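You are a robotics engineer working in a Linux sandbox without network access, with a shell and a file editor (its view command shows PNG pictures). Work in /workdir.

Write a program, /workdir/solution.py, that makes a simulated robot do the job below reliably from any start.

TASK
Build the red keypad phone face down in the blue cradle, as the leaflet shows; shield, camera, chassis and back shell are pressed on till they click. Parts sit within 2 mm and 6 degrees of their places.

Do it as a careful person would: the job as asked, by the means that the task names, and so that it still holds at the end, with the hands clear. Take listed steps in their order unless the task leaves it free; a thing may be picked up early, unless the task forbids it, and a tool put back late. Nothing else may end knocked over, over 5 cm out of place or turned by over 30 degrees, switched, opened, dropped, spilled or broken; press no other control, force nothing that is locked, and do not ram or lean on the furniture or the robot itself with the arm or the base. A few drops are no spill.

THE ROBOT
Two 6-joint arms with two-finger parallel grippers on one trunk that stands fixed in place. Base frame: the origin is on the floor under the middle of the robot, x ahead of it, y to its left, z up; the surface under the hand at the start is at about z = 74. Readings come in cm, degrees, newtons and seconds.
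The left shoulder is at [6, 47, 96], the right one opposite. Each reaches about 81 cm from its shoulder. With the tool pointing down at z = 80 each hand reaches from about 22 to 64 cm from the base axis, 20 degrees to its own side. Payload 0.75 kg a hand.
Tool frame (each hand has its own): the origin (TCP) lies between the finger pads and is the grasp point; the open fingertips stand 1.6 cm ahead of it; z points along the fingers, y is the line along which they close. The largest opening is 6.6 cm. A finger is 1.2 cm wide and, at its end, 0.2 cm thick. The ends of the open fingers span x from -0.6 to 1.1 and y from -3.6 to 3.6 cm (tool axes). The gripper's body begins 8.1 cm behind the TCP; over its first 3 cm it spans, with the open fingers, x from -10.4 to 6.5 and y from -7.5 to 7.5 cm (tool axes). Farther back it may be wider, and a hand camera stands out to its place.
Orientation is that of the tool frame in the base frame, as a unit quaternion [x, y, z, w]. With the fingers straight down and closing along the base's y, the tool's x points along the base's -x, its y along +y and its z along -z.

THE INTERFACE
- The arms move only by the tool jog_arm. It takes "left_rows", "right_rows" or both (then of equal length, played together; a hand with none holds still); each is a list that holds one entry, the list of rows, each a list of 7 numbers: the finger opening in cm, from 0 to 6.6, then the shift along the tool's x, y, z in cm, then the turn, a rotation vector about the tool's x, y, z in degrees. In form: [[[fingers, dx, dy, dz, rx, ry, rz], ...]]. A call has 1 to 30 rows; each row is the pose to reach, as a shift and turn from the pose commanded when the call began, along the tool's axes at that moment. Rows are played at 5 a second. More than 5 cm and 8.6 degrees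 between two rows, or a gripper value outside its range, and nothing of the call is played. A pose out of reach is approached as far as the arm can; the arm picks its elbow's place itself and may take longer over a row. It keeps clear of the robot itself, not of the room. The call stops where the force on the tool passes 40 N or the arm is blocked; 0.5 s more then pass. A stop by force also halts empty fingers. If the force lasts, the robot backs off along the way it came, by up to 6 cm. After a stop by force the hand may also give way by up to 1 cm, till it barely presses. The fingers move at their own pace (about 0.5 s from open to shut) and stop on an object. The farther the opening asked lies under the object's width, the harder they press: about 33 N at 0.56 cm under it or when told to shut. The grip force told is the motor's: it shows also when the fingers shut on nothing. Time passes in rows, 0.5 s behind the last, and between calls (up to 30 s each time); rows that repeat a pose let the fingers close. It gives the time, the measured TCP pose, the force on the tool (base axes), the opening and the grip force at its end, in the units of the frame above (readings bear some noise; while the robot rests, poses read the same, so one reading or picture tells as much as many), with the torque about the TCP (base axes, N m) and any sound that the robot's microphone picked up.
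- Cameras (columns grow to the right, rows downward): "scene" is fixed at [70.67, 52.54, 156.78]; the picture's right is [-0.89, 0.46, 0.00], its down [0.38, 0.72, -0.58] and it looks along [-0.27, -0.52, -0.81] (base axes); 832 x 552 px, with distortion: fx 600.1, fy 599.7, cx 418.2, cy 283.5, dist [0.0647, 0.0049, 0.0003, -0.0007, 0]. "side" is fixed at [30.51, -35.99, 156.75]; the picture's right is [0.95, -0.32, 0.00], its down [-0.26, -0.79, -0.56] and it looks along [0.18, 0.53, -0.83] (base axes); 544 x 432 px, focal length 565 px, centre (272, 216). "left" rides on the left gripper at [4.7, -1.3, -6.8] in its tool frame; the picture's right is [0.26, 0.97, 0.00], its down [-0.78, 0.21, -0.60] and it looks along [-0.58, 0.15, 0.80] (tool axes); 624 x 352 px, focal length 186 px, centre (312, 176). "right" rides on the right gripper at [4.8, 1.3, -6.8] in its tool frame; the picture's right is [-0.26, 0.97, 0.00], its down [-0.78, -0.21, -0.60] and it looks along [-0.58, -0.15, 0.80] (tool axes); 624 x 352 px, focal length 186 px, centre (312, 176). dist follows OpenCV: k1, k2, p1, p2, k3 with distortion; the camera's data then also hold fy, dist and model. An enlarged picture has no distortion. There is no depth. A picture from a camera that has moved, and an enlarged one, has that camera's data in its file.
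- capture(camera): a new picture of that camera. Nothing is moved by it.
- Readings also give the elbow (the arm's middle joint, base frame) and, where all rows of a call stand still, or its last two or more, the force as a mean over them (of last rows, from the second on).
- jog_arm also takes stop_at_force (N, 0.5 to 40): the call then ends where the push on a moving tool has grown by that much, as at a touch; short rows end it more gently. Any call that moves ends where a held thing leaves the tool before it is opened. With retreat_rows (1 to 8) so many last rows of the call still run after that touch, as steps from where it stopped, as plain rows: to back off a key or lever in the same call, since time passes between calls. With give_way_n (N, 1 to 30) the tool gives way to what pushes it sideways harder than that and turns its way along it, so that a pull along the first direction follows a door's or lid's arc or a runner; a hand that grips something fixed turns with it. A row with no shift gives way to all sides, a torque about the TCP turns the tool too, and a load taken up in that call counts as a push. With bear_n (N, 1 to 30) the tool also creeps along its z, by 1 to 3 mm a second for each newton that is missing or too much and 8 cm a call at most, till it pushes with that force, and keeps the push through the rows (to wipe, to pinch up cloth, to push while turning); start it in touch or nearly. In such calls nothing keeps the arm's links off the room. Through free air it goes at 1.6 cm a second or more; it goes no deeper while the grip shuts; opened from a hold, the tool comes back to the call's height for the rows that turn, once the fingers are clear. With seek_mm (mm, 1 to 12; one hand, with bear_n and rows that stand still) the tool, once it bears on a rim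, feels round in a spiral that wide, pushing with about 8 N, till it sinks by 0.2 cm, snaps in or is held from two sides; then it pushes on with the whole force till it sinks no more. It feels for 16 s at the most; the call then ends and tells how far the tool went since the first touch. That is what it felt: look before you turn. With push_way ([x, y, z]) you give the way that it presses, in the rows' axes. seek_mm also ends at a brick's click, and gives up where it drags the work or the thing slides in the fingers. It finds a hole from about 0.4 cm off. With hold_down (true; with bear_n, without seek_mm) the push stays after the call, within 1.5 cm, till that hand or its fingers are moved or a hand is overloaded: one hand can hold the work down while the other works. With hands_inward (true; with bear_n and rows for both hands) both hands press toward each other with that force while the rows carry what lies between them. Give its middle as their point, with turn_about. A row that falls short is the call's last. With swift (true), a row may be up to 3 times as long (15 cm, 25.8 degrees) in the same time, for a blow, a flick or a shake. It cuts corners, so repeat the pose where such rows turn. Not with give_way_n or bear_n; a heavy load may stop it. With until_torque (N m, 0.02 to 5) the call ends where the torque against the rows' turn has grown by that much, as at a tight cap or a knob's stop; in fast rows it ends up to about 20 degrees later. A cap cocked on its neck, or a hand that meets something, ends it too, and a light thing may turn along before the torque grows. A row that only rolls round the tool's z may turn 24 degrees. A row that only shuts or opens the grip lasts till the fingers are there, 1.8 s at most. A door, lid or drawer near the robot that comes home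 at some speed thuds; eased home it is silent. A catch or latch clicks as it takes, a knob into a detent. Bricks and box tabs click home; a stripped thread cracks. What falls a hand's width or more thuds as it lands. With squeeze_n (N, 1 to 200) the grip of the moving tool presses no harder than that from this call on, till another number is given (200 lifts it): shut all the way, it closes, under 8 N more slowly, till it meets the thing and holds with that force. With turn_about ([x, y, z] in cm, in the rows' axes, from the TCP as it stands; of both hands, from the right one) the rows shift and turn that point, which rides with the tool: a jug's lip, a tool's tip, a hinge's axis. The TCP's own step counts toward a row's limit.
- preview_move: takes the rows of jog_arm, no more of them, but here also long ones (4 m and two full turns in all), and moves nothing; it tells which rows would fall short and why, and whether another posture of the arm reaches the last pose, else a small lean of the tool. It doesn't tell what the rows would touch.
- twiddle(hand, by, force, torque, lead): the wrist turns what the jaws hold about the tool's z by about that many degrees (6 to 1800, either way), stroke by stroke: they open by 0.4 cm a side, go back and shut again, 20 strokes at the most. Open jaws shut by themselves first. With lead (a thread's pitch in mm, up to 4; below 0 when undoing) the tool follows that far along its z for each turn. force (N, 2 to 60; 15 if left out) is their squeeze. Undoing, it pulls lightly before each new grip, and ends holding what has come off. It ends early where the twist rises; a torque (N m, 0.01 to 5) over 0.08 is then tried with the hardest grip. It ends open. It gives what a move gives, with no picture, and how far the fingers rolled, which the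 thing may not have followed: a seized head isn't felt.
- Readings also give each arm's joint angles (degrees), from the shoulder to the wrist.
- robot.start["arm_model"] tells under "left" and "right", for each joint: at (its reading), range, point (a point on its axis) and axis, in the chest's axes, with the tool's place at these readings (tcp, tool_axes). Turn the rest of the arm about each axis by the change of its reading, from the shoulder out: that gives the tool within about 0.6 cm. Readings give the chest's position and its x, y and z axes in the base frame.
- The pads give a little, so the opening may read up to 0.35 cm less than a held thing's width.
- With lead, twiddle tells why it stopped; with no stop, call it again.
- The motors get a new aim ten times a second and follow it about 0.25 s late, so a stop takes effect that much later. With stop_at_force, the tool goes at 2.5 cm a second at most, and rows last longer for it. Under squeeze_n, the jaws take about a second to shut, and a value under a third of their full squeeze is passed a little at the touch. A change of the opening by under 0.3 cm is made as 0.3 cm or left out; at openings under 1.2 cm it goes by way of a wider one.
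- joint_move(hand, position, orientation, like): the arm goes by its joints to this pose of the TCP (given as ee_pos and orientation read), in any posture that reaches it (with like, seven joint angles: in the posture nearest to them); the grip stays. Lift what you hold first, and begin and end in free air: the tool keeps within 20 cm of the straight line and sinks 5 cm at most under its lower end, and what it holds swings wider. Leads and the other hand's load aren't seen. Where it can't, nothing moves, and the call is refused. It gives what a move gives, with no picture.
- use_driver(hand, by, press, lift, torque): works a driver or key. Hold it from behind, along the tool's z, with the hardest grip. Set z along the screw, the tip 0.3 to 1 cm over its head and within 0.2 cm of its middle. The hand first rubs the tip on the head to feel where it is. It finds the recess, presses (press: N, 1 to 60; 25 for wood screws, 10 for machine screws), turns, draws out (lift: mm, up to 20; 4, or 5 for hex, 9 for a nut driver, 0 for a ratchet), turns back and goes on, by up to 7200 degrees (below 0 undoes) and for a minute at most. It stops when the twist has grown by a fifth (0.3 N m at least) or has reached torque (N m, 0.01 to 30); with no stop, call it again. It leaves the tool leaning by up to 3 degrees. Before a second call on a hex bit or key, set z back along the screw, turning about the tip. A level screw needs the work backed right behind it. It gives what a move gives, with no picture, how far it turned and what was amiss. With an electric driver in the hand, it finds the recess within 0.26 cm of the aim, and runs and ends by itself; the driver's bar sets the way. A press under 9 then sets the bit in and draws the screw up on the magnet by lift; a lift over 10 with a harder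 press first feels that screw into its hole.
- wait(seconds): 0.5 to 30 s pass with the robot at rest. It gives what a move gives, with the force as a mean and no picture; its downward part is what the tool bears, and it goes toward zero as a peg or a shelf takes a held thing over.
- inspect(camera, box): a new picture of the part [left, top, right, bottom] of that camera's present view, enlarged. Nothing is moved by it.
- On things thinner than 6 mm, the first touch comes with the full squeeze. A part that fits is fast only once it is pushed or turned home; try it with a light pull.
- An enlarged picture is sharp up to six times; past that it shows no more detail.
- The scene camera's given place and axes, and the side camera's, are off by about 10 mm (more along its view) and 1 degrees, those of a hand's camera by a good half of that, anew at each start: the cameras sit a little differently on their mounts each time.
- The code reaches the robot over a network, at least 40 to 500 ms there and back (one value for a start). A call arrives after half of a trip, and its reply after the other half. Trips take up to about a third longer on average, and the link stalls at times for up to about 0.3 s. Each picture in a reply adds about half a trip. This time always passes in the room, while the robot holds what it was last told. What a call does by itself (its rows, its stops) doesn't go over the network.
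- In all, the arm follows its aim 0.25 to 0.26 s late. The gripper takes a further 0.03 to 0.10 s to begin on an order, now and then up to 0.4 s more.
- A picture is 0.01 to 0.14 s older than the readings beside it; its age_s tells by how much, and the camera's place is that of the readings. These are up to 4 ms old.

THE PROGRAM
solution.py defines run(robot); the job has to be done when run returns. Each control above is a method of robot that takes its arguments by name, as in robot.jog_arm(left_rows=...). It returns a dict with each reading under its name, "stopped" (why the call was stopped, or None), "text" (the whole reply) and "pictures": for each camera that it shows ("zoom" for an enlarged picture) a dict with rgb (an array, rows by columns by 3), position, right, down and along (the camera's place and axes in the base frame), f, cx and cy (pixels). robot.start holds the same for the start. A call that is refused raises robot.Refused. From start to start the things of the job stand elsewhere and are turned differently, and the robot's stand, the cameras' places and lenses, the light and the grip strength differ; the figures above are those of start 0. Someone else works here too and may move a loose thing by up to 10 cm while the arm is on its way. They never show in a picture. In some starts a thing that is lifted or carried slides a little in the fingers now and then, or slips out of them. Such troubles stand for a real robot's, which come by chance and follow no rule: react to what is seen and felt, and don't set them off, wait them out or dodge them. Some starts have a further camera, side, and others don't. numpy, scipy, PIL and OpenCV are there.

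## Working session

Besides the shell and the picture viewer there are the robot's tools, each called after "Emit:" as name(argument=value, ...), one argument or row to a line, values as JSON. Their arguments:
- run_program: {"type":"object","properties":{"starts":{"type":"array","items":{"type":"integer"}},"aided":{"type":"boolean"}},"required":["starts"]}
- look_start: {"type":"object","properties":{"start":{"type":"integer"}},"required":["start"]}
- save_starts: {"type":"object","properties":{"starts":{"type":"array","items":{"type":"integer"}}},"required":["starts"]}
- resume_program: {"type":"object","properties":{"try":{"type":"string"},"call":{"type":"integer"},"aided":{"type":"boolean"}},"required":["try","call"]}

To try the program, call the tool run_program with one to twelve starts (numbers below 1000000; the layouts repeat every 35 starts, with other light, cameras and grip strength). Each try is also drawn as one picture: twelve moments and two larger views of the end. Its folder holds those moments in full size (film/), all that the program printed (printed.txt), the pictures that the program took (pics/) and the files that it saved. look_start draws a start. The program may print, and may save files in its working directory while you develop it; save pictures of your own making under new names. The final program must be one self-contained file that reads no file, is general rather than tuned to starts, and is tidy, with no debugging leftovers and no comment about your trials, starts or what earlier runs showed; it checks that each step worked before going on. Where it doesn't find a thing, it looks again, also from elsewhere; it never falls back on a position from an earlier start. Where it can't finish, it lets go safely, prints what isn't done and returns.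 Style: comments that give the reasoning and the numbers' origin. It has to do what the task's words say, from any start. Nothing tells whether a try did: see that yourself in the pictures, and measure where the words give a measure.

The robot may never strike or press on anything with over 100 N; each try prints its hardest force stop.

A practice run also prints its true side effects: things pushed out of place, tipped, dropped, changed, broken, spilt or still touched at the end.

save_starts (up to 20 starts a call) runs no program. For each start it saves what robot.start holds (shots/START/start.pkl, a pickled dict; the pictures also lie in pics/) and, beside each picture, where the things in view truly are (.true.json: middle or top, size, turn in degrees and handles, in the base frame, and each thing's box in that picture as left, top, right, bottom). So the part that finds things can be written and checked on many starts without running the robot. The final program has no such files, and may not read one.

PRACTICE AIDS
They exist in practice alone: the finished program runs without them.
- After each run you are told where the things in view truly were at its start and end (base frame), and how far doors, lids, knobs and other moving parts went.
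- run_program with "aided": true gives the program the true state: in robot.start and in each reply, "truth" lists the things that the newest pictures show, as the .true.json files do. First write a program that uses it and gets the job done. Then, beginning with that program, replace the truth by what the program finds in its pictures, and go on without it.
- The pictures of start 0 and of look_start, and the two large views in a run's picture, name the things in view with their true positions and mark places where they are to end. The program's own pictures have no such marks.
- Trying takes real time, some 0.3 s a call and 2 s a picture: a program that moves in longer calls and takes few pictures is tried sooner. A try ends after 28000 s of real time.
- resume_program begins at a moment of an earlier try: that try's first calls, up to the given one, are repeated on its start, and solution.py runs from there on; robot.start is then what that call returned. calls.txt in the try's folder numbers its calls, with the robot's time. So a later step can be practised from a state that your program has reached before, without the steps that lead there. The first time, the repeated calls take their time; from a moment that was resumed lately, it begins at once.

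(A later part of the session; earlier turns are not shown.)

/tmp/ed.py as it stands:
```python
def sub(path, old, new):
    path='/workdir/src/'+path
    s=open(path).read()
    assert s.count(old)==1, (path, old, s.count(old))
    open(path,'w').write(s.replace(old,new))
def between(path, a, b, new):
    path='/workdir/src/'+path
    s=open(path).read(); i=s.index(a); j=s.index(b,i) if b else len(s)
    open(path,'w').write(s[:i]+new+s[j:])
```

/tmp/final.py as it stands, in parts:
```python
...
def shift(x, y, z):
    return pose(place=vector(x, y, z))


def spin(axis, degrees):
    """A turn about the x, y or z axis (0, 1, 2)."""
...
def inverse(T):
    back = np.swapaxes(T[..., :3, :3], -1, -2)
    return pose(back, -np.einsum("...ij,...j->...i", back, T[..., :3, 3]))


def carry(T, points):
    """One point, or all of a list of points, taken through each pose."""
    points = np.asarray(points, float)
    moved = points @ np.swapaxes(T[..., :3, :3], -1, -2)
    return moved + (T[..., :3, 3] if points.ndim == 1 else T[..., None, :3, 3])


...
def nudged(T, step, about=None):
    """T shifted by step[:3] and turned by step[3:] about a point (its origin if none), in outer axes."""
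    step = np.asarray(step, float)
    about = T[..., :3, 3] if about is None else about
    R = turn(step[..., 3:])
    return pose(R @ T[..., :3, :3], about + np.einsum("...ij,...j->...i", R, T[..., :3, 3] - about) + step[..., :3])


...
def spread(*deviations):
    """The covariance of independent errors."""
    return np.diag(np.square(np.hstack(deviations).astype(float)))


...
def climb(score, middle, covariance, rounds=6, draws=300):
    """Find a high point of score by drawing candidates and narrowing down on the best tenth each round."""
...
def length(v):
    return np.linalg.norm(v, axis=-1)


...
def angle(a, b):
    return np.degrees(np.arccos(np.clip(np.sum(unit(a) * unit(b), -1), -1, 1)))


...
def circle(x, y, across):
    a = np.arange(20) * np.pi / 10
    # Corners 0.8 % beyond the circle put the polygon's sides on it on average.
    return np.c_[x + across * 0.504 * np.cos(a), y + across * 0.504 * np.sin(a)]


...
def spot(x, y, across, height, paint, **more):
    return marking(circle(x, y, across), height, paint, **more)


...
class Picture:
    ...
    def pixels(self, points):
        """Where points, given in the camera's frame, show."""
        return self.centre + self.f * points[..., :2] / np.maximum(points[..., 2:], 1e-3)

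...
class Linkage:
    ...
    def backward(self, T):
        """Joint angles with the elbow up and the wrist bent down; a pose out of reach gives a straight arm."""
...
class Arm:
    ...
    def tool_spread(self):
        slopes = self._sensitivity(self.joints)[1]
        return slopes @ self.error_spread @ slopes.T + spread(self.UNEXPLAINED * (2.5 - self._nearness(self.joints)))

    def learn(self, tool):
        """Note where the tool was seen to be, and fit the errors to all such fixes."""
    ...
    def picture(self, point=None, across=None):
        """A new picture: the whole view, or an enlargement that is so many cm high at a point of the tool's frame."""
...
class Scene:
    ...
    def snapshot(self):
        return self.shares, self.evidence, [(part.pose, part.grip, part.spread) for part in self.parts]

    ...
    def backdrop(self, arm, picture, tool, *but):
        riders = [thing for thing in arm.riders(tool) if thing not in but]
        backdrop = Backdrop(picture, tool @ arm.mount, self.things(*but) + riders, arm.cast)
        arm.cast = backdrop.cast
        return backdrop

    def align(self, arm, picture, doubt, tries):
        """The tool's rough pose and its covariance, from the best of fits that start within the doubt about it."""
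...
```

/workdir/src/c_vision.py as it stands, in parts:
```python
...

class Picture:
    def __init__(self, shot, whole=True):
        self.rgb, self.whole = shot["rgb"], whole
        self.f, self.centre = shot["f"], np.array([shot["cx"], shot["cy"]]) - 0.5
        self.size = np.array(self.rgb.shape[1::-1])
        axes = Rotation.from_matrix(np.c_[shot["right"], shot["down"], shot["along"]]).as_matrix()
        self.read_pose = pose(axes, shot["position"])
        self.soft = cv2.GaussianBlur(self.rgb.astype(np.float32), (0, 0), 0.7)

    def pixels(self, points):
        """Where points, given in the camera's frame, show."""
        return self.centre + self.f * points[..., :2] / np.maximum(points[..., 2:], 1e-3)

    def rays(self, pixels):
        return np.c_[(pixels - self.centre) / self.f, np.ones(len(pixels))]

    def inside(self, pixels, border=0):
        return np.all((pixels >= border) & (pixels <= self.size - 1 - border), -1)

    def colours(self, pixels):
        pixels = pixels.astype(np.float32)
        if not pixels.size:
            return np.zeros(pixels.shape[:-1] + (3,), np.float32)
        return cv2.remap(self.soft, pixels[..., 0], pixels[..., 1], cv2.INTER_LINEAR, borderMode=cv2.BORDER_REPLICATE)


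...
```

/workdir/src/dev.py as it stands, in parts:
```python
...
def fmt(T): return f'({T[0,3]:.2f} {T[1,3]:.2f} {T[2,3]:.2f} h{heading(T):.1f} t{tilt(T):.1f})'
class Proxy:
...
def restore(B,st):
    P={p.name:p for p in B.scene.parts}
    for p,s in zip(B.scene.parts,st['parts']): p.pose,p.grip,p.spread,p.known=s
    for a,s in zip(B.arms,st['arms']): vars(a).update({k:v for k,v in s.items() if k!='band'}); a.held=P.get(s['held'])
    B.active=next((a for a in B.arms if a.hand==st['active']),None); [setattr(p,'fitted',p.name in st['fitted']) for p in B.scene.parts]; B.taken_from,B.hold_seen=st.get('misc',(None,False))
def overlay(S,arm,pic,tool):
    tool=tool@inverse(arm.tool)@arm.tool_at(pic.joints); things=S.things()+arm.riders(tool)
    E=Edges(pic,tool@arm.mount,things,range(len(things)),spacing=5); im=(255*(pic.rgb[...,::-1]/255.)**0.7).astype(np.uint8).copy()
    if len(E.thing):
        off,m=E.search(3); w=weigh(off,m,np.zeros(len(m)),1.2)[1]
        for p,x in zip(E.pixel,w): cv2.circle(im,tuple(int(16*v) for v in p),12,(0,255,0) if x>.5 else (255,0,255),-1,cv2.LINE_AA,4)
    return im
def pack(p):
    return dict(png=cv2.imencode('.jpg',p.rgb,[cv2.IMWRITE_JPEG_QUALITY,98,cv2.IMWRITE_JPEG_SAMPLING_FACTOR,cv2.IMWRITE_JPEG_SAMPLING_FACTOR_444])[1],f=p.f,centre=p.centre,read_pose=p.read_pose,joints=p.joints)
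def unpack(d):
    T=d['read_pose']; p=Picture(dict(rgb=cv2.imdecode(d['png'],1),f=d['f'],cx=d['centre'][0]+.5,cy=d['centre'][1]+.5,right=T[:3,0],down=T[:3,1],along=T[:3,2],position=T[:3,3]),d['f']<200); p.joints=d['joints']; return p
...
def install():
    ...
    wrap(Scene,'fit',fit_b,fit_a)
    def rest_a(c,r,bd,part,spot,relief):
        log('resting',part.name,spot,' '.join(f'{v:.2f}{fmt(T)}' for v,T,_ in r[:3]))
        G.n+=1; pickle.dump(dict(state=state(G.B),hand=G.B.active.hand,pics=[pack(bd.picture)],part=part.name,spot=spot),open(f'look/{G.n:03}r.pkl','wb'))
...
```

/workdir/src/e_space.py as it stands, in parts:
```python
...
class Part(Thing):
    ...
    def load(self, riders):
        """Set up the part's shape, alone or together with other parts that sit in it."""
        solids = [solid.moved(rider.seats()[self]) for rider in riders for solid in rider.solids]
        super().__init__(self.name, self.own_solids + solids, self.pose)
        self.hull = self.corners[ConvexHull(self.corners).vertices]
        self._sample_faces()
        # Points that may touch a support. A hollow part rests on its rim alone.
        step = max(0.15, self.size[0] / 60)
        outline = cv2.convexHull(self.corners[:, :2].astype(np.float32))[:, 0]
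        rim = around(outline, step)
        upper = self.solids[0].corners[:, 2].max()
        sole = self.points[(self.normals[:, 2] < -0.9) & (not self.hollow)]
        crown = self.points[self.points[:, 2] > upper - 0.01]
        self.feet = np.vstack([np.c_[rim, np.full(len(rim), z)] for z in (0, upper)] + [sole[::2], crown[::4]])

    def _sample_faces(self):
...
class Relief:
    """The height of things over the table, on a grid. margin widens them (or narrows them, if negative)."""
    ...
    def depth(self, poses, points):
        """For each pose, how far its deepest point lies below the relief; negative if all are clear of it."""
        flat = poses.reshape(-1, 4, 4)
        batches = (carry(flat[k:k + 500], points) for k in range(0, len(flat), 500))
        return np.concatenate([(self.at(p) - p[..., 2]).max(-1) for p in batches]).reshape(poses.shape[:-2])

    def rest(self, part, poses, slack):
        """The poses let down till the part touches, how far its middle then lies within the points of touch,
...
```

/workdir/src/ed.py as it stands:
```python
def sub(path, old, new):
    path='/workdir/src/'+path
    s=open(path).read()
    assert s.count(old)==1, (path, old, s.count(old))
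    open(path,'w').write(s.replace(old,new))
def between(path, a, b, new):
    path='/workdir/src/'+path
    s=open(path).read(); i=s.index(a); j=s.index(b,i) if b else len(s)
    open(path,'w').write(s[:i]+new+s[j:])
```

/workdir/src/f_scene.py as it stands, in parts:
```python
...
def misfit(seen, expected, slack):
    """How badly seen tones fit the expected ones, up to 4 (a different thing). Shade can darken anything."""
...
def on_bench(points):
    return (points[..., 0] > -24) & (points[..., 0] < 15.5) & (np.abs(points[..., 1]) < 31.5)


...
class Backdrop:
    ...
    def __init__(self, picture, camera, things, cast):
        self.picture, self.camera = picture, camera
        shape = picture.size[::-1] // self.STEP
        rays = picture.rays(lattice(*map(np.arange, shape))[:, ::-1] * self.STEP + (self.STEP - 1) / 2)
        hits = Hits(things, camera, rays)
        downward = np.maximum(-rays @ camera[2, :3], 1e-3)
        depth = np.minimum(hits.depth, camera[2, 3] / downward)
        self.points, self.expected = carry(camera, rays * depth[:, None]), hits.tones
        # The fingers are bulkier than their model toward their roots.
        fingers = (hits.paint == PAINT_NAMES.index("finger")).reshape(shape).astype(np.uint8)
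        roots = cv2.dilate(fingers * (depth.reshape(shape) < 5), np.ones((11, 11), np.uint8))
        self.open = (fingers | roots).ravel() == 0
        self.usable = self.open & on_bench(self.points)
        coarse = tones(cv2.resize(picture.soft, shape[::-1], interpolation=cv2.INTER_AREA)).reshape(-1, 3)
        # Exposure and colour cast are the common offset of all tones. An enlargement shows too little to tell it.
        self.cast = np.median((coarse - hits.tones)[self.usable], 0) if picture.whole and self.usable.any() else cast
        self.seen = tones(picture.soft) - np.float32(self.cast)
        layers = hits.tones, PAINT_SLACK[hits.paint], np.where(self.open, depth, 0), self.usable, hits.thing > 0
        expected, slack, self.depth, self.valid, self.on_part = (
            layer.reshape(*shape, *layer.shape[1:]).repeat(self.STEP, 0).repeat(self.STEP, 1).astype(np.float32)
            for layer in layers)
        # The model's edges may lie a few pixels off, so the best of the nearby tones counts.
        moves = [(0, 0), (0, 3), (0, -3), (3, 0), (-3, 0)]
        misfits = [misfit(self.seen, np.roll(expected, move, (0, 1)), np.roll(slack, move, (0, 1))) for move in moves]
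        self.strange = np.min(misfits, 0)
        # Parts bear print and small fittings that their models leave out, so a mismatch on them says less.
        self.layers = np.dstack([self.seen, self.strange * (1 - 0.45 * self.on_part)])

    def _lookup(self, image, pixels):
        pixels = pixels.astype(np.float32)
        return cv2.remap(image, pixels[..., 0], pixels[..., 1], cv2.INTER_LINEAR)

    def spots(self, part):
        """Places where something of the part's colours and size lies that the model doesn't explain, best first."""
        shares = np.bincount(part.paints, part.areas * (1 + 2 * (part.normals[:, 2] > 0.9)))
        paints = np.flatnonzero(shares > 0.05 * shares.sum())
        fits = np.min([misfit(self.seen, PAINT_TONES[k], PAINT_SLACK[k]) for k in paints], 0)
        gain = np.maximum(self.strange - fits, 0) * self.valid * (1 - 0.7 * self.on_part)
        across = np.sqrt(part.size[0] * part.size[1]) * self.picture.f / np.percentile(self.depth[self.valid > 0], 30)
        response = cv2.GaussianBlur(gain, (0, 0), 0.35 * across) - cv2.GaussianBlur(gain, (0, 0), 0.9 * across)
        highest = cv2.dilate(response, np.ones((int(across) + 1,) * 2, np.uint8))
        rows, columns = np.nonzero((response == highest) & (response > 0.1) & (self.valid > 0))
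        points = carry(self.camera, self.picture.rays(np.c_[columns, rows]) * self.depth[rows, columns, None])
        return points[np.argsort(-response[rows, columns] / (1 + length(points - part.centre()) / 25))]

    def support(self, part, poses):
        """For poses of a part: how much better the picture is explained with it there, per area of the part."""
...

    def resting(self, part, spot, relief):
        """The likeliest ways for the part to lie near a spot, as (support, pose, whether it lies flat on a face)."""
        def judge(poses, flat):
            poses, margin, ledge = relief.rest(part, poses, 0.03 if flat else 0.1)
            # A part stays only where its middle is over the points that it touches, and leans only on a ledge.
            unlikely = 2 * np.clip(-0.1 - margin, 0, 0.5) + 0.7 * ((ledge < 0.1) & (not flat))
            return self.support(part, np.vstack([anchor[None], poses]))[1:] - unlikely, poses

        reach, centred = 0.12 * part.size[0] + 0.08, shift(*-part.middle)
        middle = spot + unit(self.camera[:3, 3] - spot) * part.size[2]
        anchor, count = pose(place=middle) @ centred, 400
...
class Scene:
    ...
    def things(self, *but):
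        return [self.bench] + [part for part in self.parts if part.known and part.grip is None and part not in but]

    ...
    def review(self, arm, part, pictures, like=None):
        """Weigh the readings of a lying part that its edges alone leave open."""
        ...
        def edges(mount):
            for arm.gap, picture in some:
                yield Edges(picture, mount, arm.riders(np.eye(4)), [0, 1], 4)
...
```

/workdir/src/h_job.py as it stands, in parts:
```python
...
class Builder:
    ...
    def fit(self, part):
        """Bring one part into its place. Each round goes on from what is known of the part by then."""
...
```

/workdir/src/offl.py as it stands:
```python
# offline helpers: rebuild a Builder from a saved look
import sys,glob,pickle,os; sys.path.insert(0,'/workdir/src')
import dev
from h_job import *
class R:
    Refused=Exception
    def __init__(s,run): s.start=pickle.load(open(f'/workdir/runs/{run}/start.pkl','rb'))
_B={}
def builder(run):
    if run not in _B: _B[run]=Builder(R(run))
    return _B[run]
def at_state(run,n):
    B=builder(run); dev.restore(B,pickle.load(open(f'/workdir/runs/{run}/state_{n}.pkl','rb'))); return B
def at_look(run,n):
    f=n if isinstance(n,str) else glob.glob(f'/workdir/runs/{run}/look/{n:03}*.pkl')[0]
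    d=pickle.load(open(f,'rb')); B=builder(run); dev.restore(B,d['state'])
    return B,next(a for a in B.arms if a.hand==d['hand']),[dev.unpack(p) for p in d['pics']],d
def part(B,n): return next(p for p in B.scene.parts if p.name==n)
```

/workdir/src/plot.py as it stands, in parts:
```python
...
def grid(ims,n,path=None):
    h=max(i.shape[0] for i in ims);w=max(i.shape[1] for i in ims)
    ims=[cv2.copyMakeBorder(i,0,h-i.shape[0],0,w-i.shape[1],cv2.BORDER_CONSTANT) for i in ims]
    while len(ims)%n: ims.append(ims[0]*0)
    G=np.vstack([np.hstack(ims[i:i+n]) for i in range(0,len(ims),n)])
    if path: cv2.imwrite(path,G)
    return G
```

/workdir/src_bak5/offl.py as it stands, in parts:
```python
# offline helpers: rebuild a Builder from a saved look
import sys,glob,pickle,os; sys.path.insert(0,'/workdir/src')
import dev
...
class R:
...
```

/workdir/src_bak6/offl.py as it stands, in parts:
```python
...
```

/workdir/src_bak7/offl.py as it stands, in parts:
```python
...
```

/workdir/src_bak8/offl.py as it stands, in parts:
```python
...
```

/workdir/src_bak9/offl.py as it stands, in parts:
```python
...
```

```bash
cd /workdir && cat > src/t_set.py <<'EOF'
# test set: views of runs/045_start2808 after the drop, aligned with the state of runs/047
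from offl import *
import json
B=at_state('047_start2808',84); S=B.scene; sh=part(B,'shield'); sh.known=False
out=[];cur=None
for f in sorted(glob.glob('/workdir/runs/045_start2808/pics/*.png'),key=lambda f:int(f.split('/')[-1].split('_')[0])):
    n,kind=f.split('/')[-1][:-4].split('_'); n=int(n)
    if n<711 or n>900: continue
    d=json.load(open(f[:-4]+'.json')); d['rgb']=cv2.imread(f)[...,::-1].copy(); p=Picture(d,kind!='zoom')
    if kind!='zoom':
        arm=next(a for a in B.arms if a.hand==kind); arm.gap=6.59
        p.joints=arm.joints=arm.linkage.backward(p.read_pose@inverse(arm.read_mount))
        snap=S.snapshot()
        tool=S.fit(arm,[p],*S.align(arm,p,arm.tool_spread()+spread([.2]*3,[.5]*3),4)); ag=S.agreement; S.restore(snap)
        arm.learn(tool)
        cur=dict(n=n,hand=kind,tool=tool,joints=p.joints,pics=[dev.pack(p)],ns=[n]); out.append(cur)
        px=p.pixels(carry(inverse(tool@arm.mount),[1.1,5.8,.4])); print(n,kind,round(ag,2),px.round())
    else:
        p.joints=cur['joints']; cur['pics'].append(dev.pack(p)); cur['ns'].append(n)
pickle.dump(out,open('/workdir/data/shield_set.pkl','wb'))
EOF
time ./py src/t_set.py
```

```text
711 left 0.78 [313. 140.]
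716 left 0.77 [288. 138.]
722 left 0.78 [221. 133.]
728 left 0.75 [308. 197.]
733 left 0.77 [257. 138.]
738 left 0.77 [276. -29.]
741 left 0.72 [405.  72.]
746 left 0.76 [161. 170.]
749 left 0.74 [152. 264.]
755 left 0.77 [201. 324.]
760 left 0.69 [ 52. -77.]
762 left 0.77 [ 578. -426.]
765 left 0.78 [602. -62.]
768 left 0.72 [ 76. 281.]
773 left 0.73 [ -336. -1189.]
775 left 0.78 [ 17. 473.]
783 right 0.72 [626. 141.]
787 right 0.75 [576. 384.]
790 right 0.73 [310.  77.]
797 right 0.79 [379.  -2.]
802 right 0.72 [216. 101.]
808 right 0.76 [436. 136.]
816 left 0.74 [396.  77.]
820 left 0.77 [179. 286.]
824 left 0.7 [308. 330.]
827 left 0.72 [311. 114.]
833 left 0.72 [207. 317.]
836 left 0.72 [311. 112.]
841 left 0.7 [112. 146.]
843 left 0.77 [ -78. -233.]
845 left 0.77 [ 438. -129.]
847 left 0.72 [267. 390.]
852 left 0.75 [-104.  -37.]
854 left 0.74 [108. 579.]
861 right 0.7 [568. 207.]
864 right 0.68 [316. 295.]
867 right 0.76 [287.  82.]
870 right 0.73 [310. 105.]
real	0m26.677s
user	0m25.548s
sys	0m0.175s
```

```bash
cd /workdir && cat > src/t_edge.py <<'EOF'
from offl import *
from plot import grid
B=at_state('047_start2808',84); S=B.scene; sh=part(B,'shield'); sh.known=False
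D={d['n']:d for d in pickle.load(open('/workdir/data/shield_set.pkl','rb'))}
def lines(im,blur,c):
    z=np.zeros(im.shape[:2],np.complex64)
    soft=cv2.GaussianBlur(im,(0,0),blur)
    g=cv2.Sobel(soft,-1,1,0)+1j*cv2.Sobel(soft,-1,0,1)
    d=(g**2).sum(-1)/64
    return d/(abs(d)+c*c)
ims=[]
for n,k in ((711,0),(711,1),(827,0),(790,0),(716,2)):
    d=D[n]; arm=next(a for a in B.arms if a.hand==d['hand']); arm.gap=6.59; arm.joints=d['joints']
    S.backdrop(arm,dev.unpack(d['pics'][0]),d['tool'])
    p=dev.unpack(d['pics'][k]); bd=S.backdrop(arm,p,d['tool'])
    ex=bd.expected.reshape(88,156,3).astype(np.float32); ex=cv2.resize(ex,None,fx=4,fy=4,interpolation=cv2.INTER_NEAREST)
    a=lines(bd.seen,0.5,0.02); e=lines(ex,2.5,0.008)
    u=a*(1-np.clip(1.5*(e*np.conj(a)).real/(abs(a)+1e-6),0,1))*bd.valid*(1-bd.on_part)
    hsv=lambda z: cv2.cvtColor(np.dstack([(np.angle(z)%(2*np.pi))*90/np.pi,np.full(z.shape,200),255*np.clip(abs(z),0,1)]).astype(np.uint8),cv2.COLOR_HSV2BGR)
    ims+= [p.rgb[...,::-1].copy(),hsv(u)]
grid(ims,2,'/workdir/v/a.png')
EOF
./py src/t_edge.py
```

```text
(no output)
```

View /workdir/v/a.png

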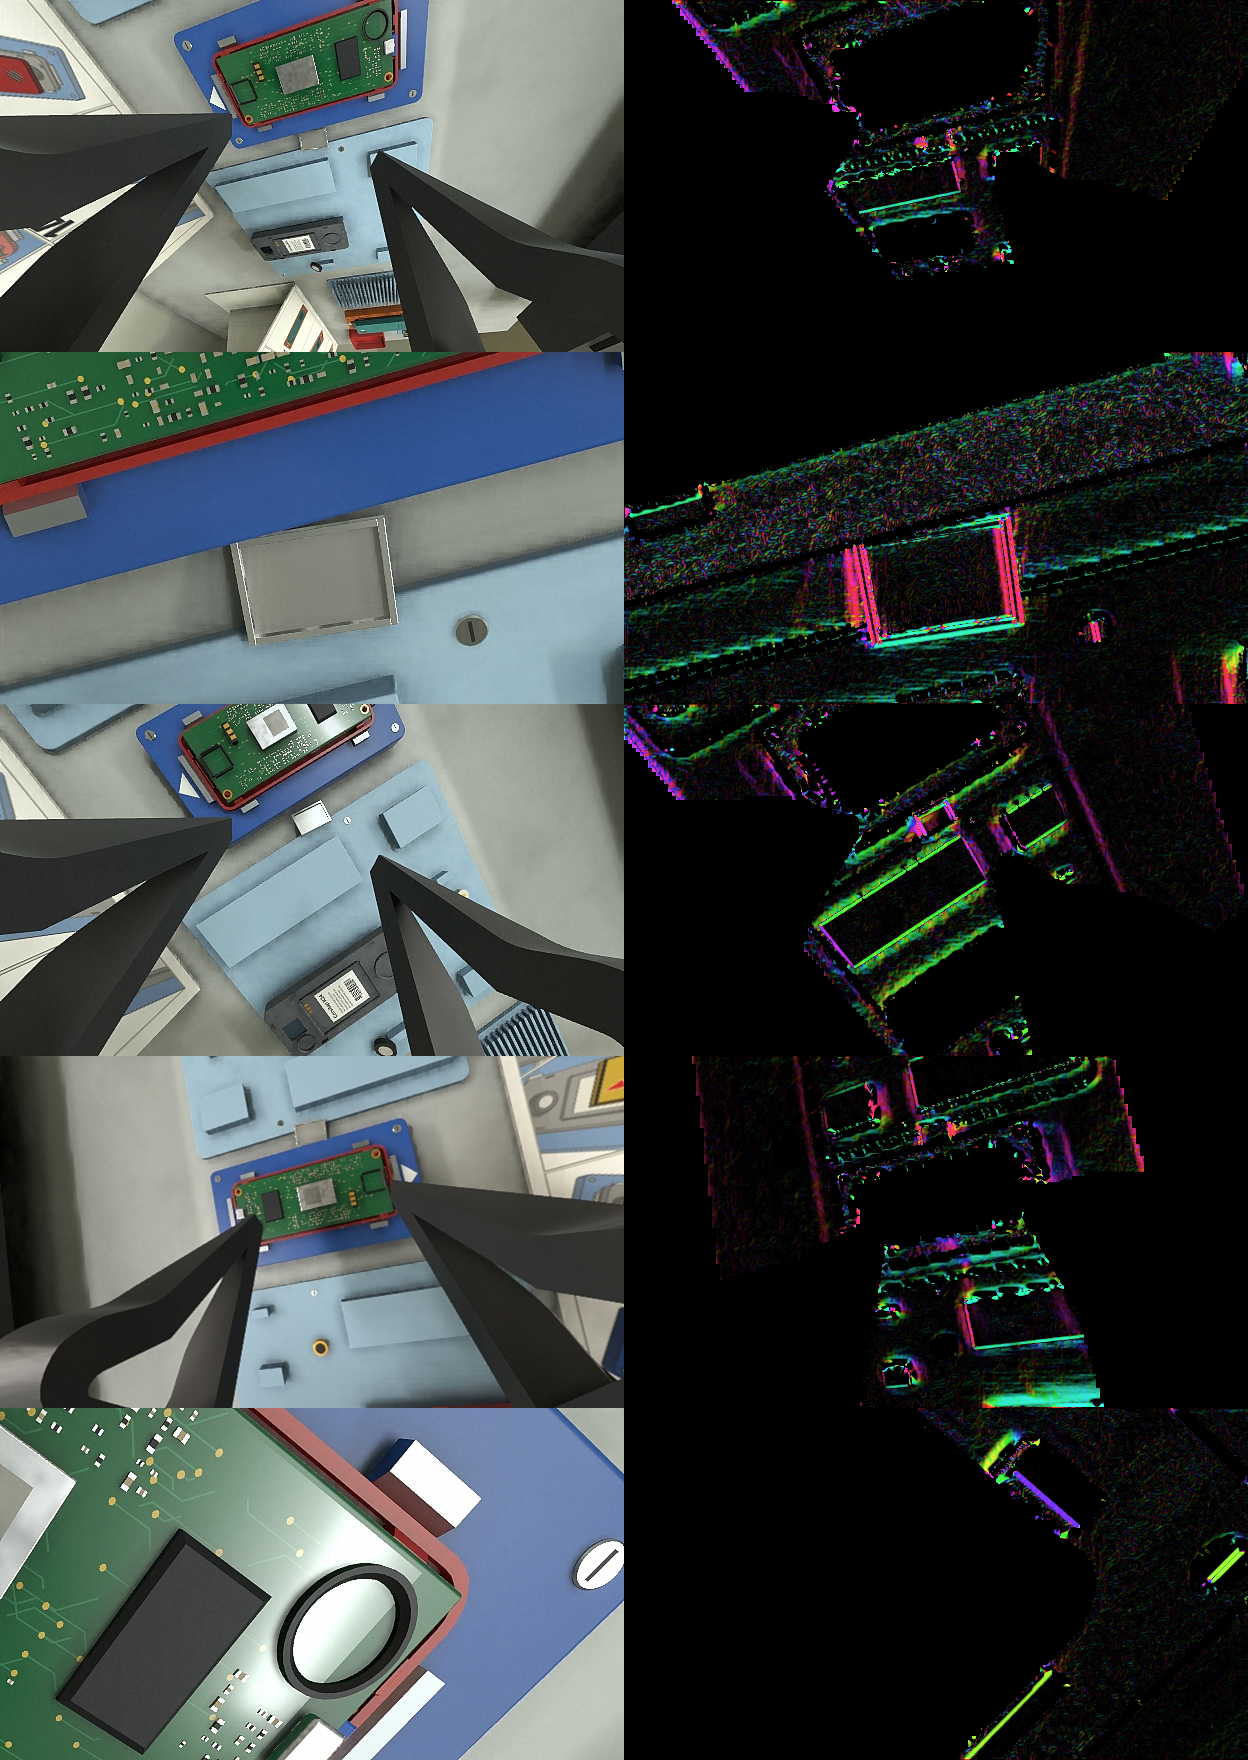

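```bash
cd /workdir && ./py - <<'EOF'
from ed import *
sub('c_vision.py','''class Picture:
''','''def lines(image, blur, faint):
    """The edges in a picture of tones, as complex numbers: twice the angle across the edge, and a length that
    nears 1 where the slope is well over a faint one."""
    soft = cv2.GaussianBlur(image, (0, 0), blur)
    power = np.sum((np.gradient(soft, axis=1) + 1j * np.gradient(soft, axis=0)) ** 2, -1)
    return power / (np.abs(power) + faint ** 2)


class Picture:
''')
sub('e_space.py','''        self.feet = np.vstack([np.c_[rim, np.full(len(rim), z)] for z in (0, upper)] + [sole[::2], crown[::4]])
''','''        self.rims = np.array([np.c_[rim, np.full(len(rim), z)] for z in (0, upper)])
        self.feet = np.vstack([*self.rims, sole[::2], crown[::4]])
''')
sub('f_scene.py','''        expected, slack, self.depth, self.valid, self.on_part = (
''','''        self.expected, slack, self.depth, self.valid, self.on_part = (
''')
sub('f_scene.py','''        self.points, self.expected = carry(camera, rays * depth[:, None]), hits.tones
''','')
sub('f_scene.py','''        self.open = (fingers | roots).ravel() == 0
        self.usable = self.open & on_bench(self.points)
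''','''        clear = (fingers | roots).ravel() == 0
        usable = clear & on_bench(carry(camera, rays * depth[:, None]))
''')
sub('f_scene.py','''np.median((coarse - hits.tones)[self.usable], 0) if picture.whole and self.usable.any() else cast''','''np.median((coarse - hits.tones)[usable], 0) if picture.whole and usable.any() else cast''')
sub('f_scene.py','''np.where(self.open, depth, 0), self.usable, hits.thing > 0''','''np.where(clear, depth, 0), usable, hits.thing > 0''')
sub('f_scene.py','''        misfits = [misfit(self.seen, np.roll(expected, move, (0, 1)), np.roll(slack, move, (0, 1))) for move in moves]
''','''        misfits = [misfit(self.seen, *(np.roll(a, move, (0, 1)) for a in (self.expected, slack))) for move in moves]
''')
sub('f_scene.py','''    def resting(self, part, spot, relief):
        """The likeliest ways for the part to lie near a spot, as (support, pose, whether it lies flat on a face)."""
''','''    def tracer(self, part):
        """For a part that has the colour of what it lies on: the spot with the most edges that the known things don't
        explain, and a judge of its poses like support, which tells what share of its outline lies on such edges."""
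        seen, expected = lines(self.seen, 0.5, 0.035), lines(self.expected, 2.5, 0.008)
        seen *= np.clip(1 - 1.5 * (expected * np.sign(seen).conj()).real, 0, 1) * self.valid * (1 - self.on_part)
        wide, near = (cv2.GaussianBlur(np.dstack([np.abs(seen), seen.real, seen.imag]), (0, 0), blur)
                      for blur in (self.picture.size[1] / 7, 5))
        # An outline runs all ways, unlike the edge of a shadow.
        row, column = np.unravel_index(np.argmax(wide[..., 0] - length(wide[..., 1:])), seen.shape)

        def traced(_, poses):
            pixels = self.picture.pixels(carry(inverse(self.camera) @ poses, np.vstack(part.rims)))
            rims = (pixels @ [1, 1j]).reshape(len(poses), 2, -1)
            steps = (np.roll(rims, 1, -1) - np.roll(rims, -1, -1)).reshape(len(poses), -1)
            across = -np.sign(steps) ** 2
            hits = np.clip(4 * (self._lookup(near, pixels)[..., 1:] @ [1, 1j] * across.conj()).real, 0, 1)
            hits *= np.abs(steps) / np.abs(steps).sum(1, keepdims=True)
            return hits.sum(1) - np.abs(np.sum(hits * across, 1))
        return self.point(np.array([[column, row]]))[0], traced

    def resting(self, part, spot, relief, support=None):
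        """The likeliest ways for the part to lie near a spot, as (support, pose, whether it lies flat on a face)."""
''')
sub('f_scene.py','''            return self.support(part, np.vstack([anchor[None], poses]))[1:] - unlikely, poses
''','''            return (support or self.support)(part, np.vstack([anchor[None], poses]))[1:] - unlikely, poses
''')
sub('f_scene.py','''        points = carry(self.camera, self.picture.rays(np.c_[columns, rows]) * self.depth[rows, columns, None])
''','''        points = self.point(np.c_[columns, rows])
''')
sub('f_scene.py','''    def spots(self, part):
''','''    def point(self, pixels):
        return carry(self.camera, self.picture.rays(pixels) * self.depth[pixels[:, 1], pixels[:, 0], None])

    def spots(self, part):
''')
sub('dev.py','def rest_a(c,r,bd,part,spot,relief):','def rest_a(c,r,bd,part,spot,relief,*x):')
EOF
cat > src/t_tr.py <<'EOF'
from offl import *
from plot import grid
import time
B=at_state('047_start2808',84); S=B.scene; sh=part(B,'shield'); sh.known=False
D=pickle.load(open('/workdir/data/shield_set.pkl','rb')); relief=Relief(S.things(),-0.05); ims=[]
for d in D:
    arm=next(a for a in B.arms if a.hand==d['hand']); arm.gap=6.59; arm.joints=d['joints']; arm.learn(d['tool'])
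    W=dev.unpack(d['pics'][0]); S.backdrop(arm,W,d['tool'])
    for n,q in list(zip(d['ns'],d['pics']))[1:]:
        p=dev.unpack(q); bd=S.backdrop(arm,p,d['tool'])
        ins=p.inside(p.pixels(carry(inverse(bd.camera),[1.1,5.8,.4])),50)
        if not ins and (len(sys.argv)<2): continue
        t=time.time(); spot,tr=bd.tracer(sh)
        both=lambda part,poses: 2*tr(part,poses)+0.5*bd.support(part,poses)
        r=bd.resting(sh,spot,relief,both); v,T,flat=r[0]
        snap=S.snapshot(); sh.pose,sh.known=T,True
        for _ in range(2):
            sh.spread=S.LYING if flat else S.LOOSE; S.fit(arm,[W,p],arm.tool,arm.tool_spread())
        s1=S.shares.get(sh,0); S.review(arm,sh,[W,p],np.eye(4))
        print(n,ins,spot.round(1),f'{v:.2f} tr{tr(sh,T[None])[0]:.2f} su{bd.support(sh,T[None])[0]:.2f}',dev.fmt(T),'->',dev.fmt(sh.pose),f'{s1:.2f} {S.shares.get(sh,0):.2f} ev{S.evidence[sh]:.0f} {time.time()-t:.1f}s')
        if ins: ims.append(cv2.resize(cv2.putText(dev.overlay(S,arm,p,arm.tool),str(n),(4,16),0,.55,(0,255,255)),None,fx=.75,fy=.75,interpolation=cv2.INTER_AREA))
        S.restore(snap); sh.known=False
grid(ims[:15],3,'/workdir/v/a.png')
EOF
time ./py src/t_tr.py
```

```text
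712 True [1.9 6.4 0.3] 0.60 tr0.15 su0.84 (1.17 5.76 0.90 h84.1 t90.0) -> (1.22 5.73 0.90 h83.7 t90.1) 0.38 0.38 ev-5 1.0s
713 True [0.5 6.4 0.3] 0.55 tr0.19 su0.59 (0.88 5.36 1.30 h-4.0 t90.0) -> (0.78 5.35 1.30 h-5.8 t90.0) 0.33 0.33 ev-10 0.9s
717 True [1.  6.4 0.3] 0.60 tr0.26 su0.39 (0.59 5.34 1.22 h-115.5 t47.1) -> (0.48 5.44 1.41 h84.6 t132.6) 0.42 0.47 ev6 1.1s
719 True [0.4 6.9 0.4] 0.12 tr0.21 su-0.30 (0.19 7.10 0.75 h-155.7 t20.6) -> (0.16 7.17 0.78 h26.5 t22.9) 0.15 0.16 ev-35 1.1s
723 True [-1.3  4.3  1.4] 0.11 tr0.09 su0.20 (-1.59 4.99 0.90 h-90.3 t90.0) -> (-1.66 4.94 0.90 h89.8 t90.0) 0.46 0.46 ev4 1.1s
724 True [-0.9  6.  -0. ] 0.17 tr0.10 su-0.08 (-1.49 5.39 0.00 h-90.3 t0.0) -> (-1.47 5.33 0.36 h85.6 t180.0) 0.49 0.81 ev11 1.0s
729 True [ 1.8  5.3 -0. ] 0.33 tr0.08 su0.35 (1.58 5.41 0.00 h92.8 t0.0) -> (1.43 5.60 0.36 h167.2 t180.0) 0.23 0.43 ev1 1.2s
735 True [ 2.1  4.9 -0. ] 0.37 tr0.22 su0.37 (1.02 5.51 0.36 h180.0 t180.0) -> (1.11 5.66 0.36 h-13.3 t180.0) 0.00 0.00 ev1 0.9s
750 True [-1.   6.6  0.4] 0.34 tr0.15 su0.10 (-0.87 6.75 0.40 h-128.6 t0.0) -> (-0.95 6.73 0.40 h52.6 t0.0) 0.20 0.20 ev-32 1.1s
756 True [2.2 6.5 0.4] 0.93 tr0.13 su1.66 (1.42 5.49 0.90 h-96.9 t90.0) -> (1.35 5.46 0.90 h83.7 t90.1) 0.42 0.41 ev-1 1.0s
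792 True [2.2 6.5 0.4] 0.61 tr0.15 su0.89 (1.37 5.58 0.90 h-96.0 t90.0) -> (1.34 5.58 0.90 h84.0 t89.9) 0.37 0.35 ev-9 1.0s
804 True [2.1 6.5 0.4] 0.51 tr0.10 su0.93 (1.43 5.57 0.90 h-95.6 t90.0) -> (1.50 5.54 0.89 h83.7 t90.1) 0.36 0.37 ev-6 1.0s
818 True [2.1 5.3 0. ] 0.47 tr0.29 su-0.22 (1.02 5.36 0.00 h-93.7 t0.0) -> (1.09 5.65 0.36 h33.9 t179.9) 0.37 0.64 ev16 1.0s
822 True [ 0.2  5.2 -0. ] 0.71 tr0.18 su0.85 (-0.02 5.39 1.46 h-116.2 t75.3) -> (-0.15 5.44 1.60 h-79.8 t110.2) 0.39 0.55 ev22 1.0s
825 True [2.6 6.5 0.1] 0.62 tr0.05 su1.24 (1.52 5.42 0.90 h80.1 t90.0) -> (1.20 5.50 0.90 h83.0 t89.8) 0.57 0.57 ev20 0.9s
830 True [2.1 5.1 0. ] 0.40 tr0.30 su-0.07 (2.23 4.95 1.17 h-144.4 t62.0) -> (2.00 5.25 1.31 h30.0 t111.7) 0.16 0.16 ev-34 1.0s
834 True [2.3 6.5 0.4] 1.02 tr0.17 su1.64 (1.47 5.58 0.90 h-94.8 t90.0) -> (1.53 5.58 0.90 h83.3 t89.8) 0.40 0.41 ev-1 1.0s
868 True [-0.3  5.  -0. ] 0.58 tr0.11 su0.88 (0.66 5.38 1.30 h-179.0 t90.0) -> (0.70 5.41 1.30 h-5.7 t89.9) 0.30 0.31 ev-14 1.1s
871 True [2.1 5.  0. ] 0.33 tr0.05 su0.46 (2.21 5.46 0.00 h-95.2 t0.0) -> (2.20 5.64 0.36 h76.1 t179.9) 0.21 0.32 ev-6 1.1s
real	0m25.186s
user	0m24.841s
sys	0m0.161s
```

View /workdir/v/a.png

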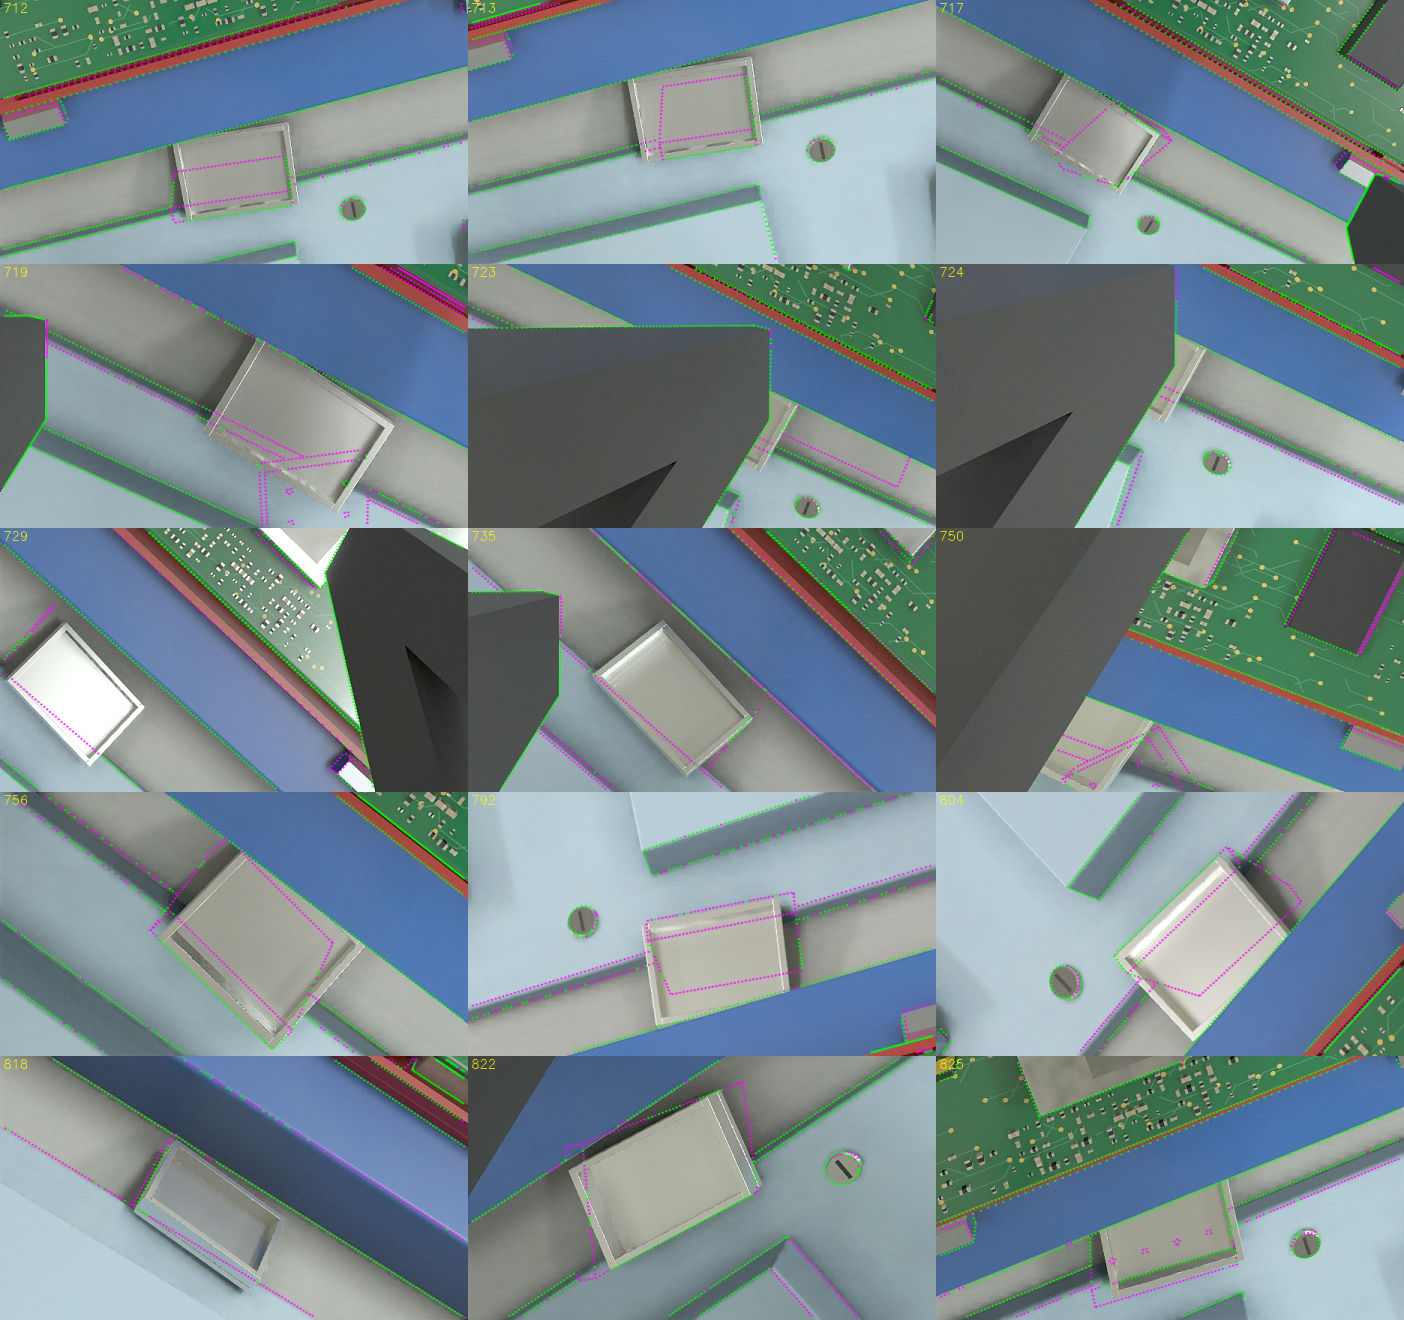

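```bash
cd /workdir && cat > src/t_tr2.py <<'EOF'
from offl import *
from plot import grid
import time
B=at_state('047_start2808',84); S=B.scene; sh=part(B,'shield'); sh.known=False
D=pickle.load(open('/workdir/data/shield_set.pkl','rb')); relief=Relief(S.things(),-0.05); ims=[]
T0=shift(1.1,5.85,.4)@spin(2,-5)@spin(0,14)@spin(2,90)@shift(*-sh.middle)
for d in D:
    arm=next(a for a in B.arms if a.hand==d['hand']); arm.gap=6.59; arm.joints=d['joints']; arm.learn(d['tool'])
    W=dev.unpack(d['pics'][0]); S.backdrop(arm,W,d['tool'])
    for n,q in list(zip(d['ns'],d['pics']))[1:]:
        p=dev.unpack(q); bd=S.backdrop(arm,p,d['tool'])
        if n not in (712,717,729,735,756,792,804,818,822,825,830,871): continue
        spot,tr=bd.tracer(sh)
        T,m,l=relief.rest(sh,T0[None],0.1)
        st,v=climb(lambda s: tr(sh,relief.rest(sh,nudged(T0,s,carry(T0,sh.middle)),.1)[0]),np.zeros(6),spread(.1,.1,0,4,4,3))
        T,m,l=relief.rest(sh,nudged(T0,st[None],carry(T0,sh.middle)),.1); T=T[0]
        snap=S.snapshot(); sh.pose,sh.known=T,True
        for _ in range(2):
            sh.spread=S.LOOSE; S.fit(arm,[W,p],arm.tool,arm.tool_spread())
        print(n,f'tr{v:.2f} su{bd.support(sh,T[None])[0]:.2f} margin{m[0]:.2f} ledge{l[0]:.2f}',carry(T,sh.middle),dev.fmt(T),'->',dev.fmt(sh.pose),f'{S.shares.get(sh,0):.2f} ev{S.evidence[sh]:.0f}')
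        ims.append(cv2.resize(cv2.putText(dev.overlay(S,arm,p,arm.tool),str(n),(4,16),0,.55,(0,255,255)),None,fx=.75,fy=.75,interpolation=cv2.INTER_AREA))
        S.restore(snap); sh.known=False
grid(ims[:15],3,'/workdir/v/a.png')
EOF
time ./py src/t_tr2.py
```

```text
712 tr0.36 su0.43 margin-1.10 ledge0.00 [1.28 5.59 0.69] (1.25 5.64 0.52 h82.3 t20.1) -> (1.16 5.67 0.55 h86.2 t17.7) 0.40 ev-1
717 tr0.34 su0.46 margin-0.37 ledge0.00 [1.32 5.64 0.53] (1.34 5.70 0.36 h78.9 t20.3) -> (1.29 5.75 0.41 h83.6 t20.2) 0.35 ev-5
729 tr0.38 su-0.01 margin-1.27 ledge0.00 [1.24 5.78 0.75] (1.27 5.80 0.57 h82.2 t13.8) -> (1.29 5.71 0.57 h84.1 t12.3) 0.40 ev-2
735 tr0.37 su-0.05 margin-0.76 ledge0.40 [1.08 5.71 0.79] (1.03 5.76 0.62 h82.8 t23.3) -> (1.09 5.72 0.63 h84.8 t18.3) 0.44 ev3
756 tr0.25 su1.43 margin-0.87 ledge0.00 [1.16 5.7  0.7 ] (1.17 5.69 0.52 h80.3 t5.1) -> (1.12 5.68 0.47 h85.1 t5.2) 0.38 ev-4
792 tr0.29 su0.84 margin-0.81 ledge0.40 [1.11 5.67 0.61] (1.15 5.72 0.44 h78.7 t18.0) -> (1.07 5.74 0.41 h78.4 t18.8) 0.39 ev-2
804 tr0.30 su0.72 margin-0.75 ledge0.00 [1.21 5.73 0.66] (1.21 5.72 0.48 h82.8 t3.2) -> (1.11 5.73 0.41 h86.0 t5.4) 0.40 ev-1
818 tr0.28 su-0.42 margin-1.00 ledge0.00 [1.39 5.85 0.67] (1.37 5.86 0.49 h81.1 t7.0) -> (1.36 5.90 0.42 h79.9 t15.3) 0.51 ev16
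822 tr0.31 su0.58 margin-0.47 ledge0.40 [0.9  5.76 0.55] (0.88 5.81 0.37 h85.0 t15.7) -> (1.01 5.75 0.44 h83.6 t13.5) 0.40 ev-1
825 tr0.27 su1.49 margin-1.22 ledge0.00 [1.06 5.58 0.68] (1.03 5.61 0.51 h90.4 t12.9) -> (1.13 5.62 0.49 h92.2 t12.4) 0.46 ev5
830 tr0.35 su-0.05 margin-1.15 ledge0.00 [1.14 5.77 0.71] (1.17 5.78 0.53 h86.0 t9.9) -> (1.19 5.81 0.55 h85.5 t14.4) 0.39 ev-3
871 tr0.23 su0.34 margin-1.22 ledge0.00 [1.07 5.77 0.69] (1.04 5.80 0.52 h82.7 t14.2) -> (1.08 5.73 0.51 h87.1 t19.3) 0.42 ev1
real	0m9.898s
user	0m9.812s
sys	0m0.080s
```

View /workdir/v/a.png

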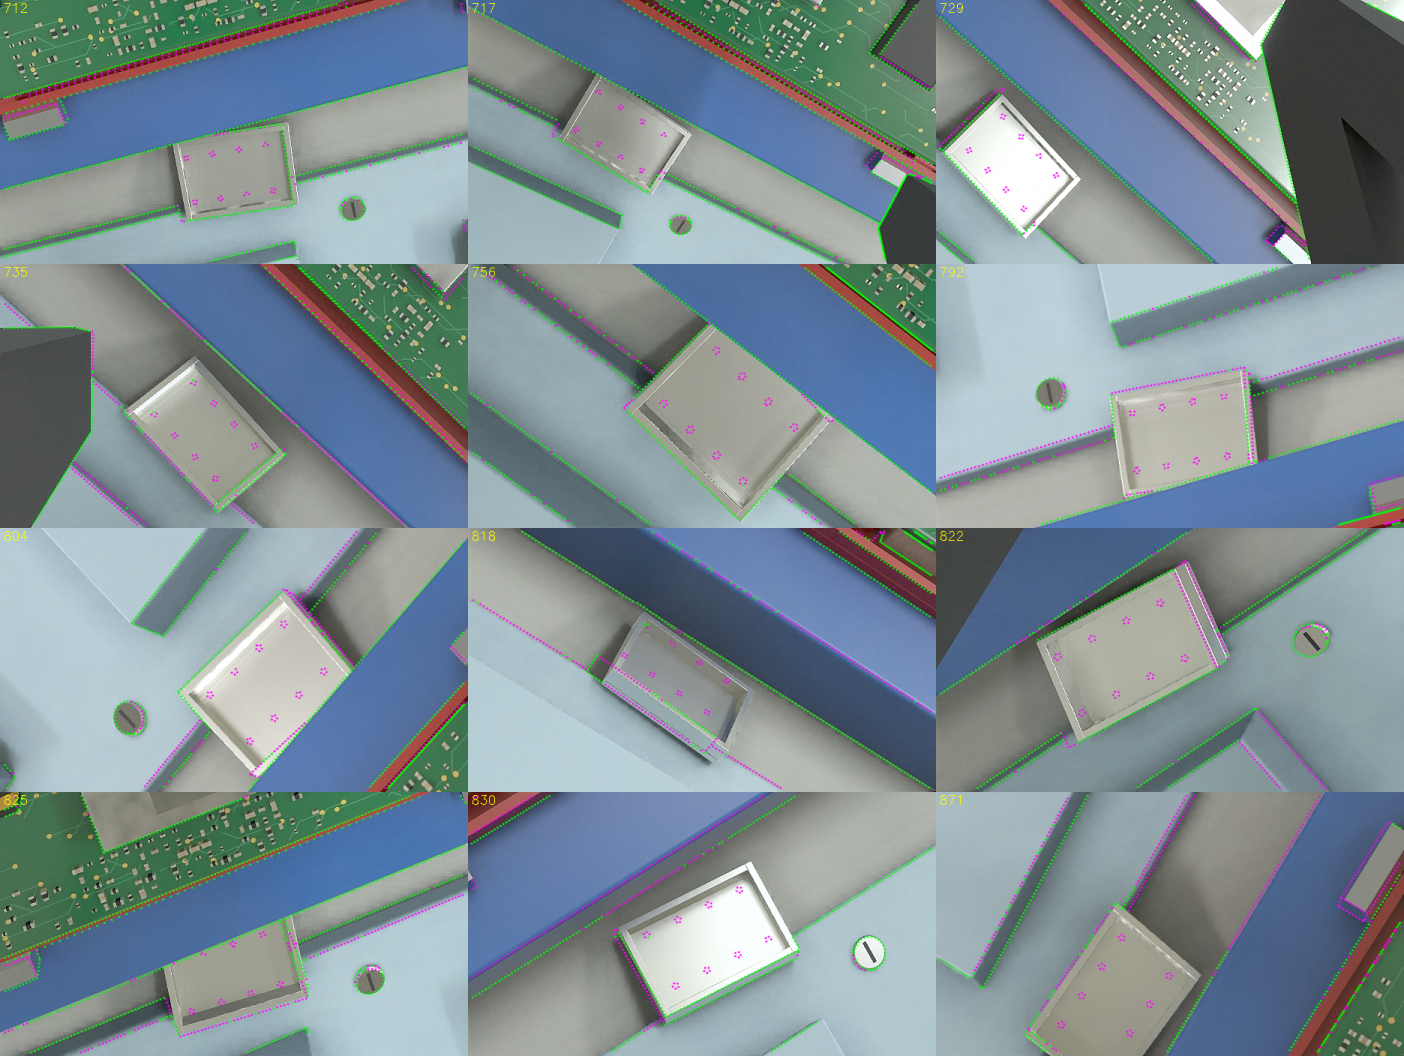

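```bash
cd /workdir && python3 -c "import numpy; print(numpy.__version__)"; cat > /tmp/t3.py <<'EOF'
from offl import *
B=at_state('047_start2808',84); S=B.scene; sh=part(B,'shield'); sh.known=False
D=pickle.load(open('/workdir/data/shield_set.pkl','rb')); relief=Relief(S.things(),-0.05)
T0=shift(1.1,5.85,.4)@spin(2,-5)@spin(0,15)@spin(2,90)@shift(*-sh.middle)
T,m,l=relief.rest(sh,T0[None],.1); print(carry(T,sh.middle),m,l)
d=D[0]; arm=B.arms[0]; arm.gap=6.59; arm.joints=d['joints']; arm.learn(d['tool'])
W=dev.unpack(d['pics'][0]); S.backdrop(arm,W,d['tool']); p=dev.unpack(d['pics'][1]); bd=S.backdrop(arm,p,d['tool'])
spot,tr=bd.tracer(sh); print(tr(sh,np.array([T0,T[0]])))
im=p.rgb[...,::-1].copy()
for q in p.pixels(carry(inverse(bd.camera)@T0,np.vstack(sh.rims))): cv2.circle(im,tuple(int(v) for v in q),1,(0,0,255),-1)
cv2.imwrite('/workdir/v/a.png',cv2.resize(im[120:330,170:450],None,fx=3,fy=3))
print(sh.rims.shape, sh.rims[0,:20,:2].T)
EOF
./py /tmp/t3.py
```

```text
2.3.5
[[1.1  5.85 0.42]] [0.93] [0.4]
[0.31 0.31]
(2, 60, 3) [[-0.9  -0.75 -0.6  -0.45 -0.3  -0.15  0.    0.15  0.3   0.45  0.6   0.75 -0.9  -0.9  -0.9  -0.9  -0.9  -0.9  -0.9  -0.9 ]
 [ 1.3   1.3   1.3   1.3   1.3   1.3   1.3   1.3   1.3   1.3   1.3   1.3  -1.3  -1.16 -1.01 -0.87 -0.72 -0.58 -0.43 -0.29]]
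```

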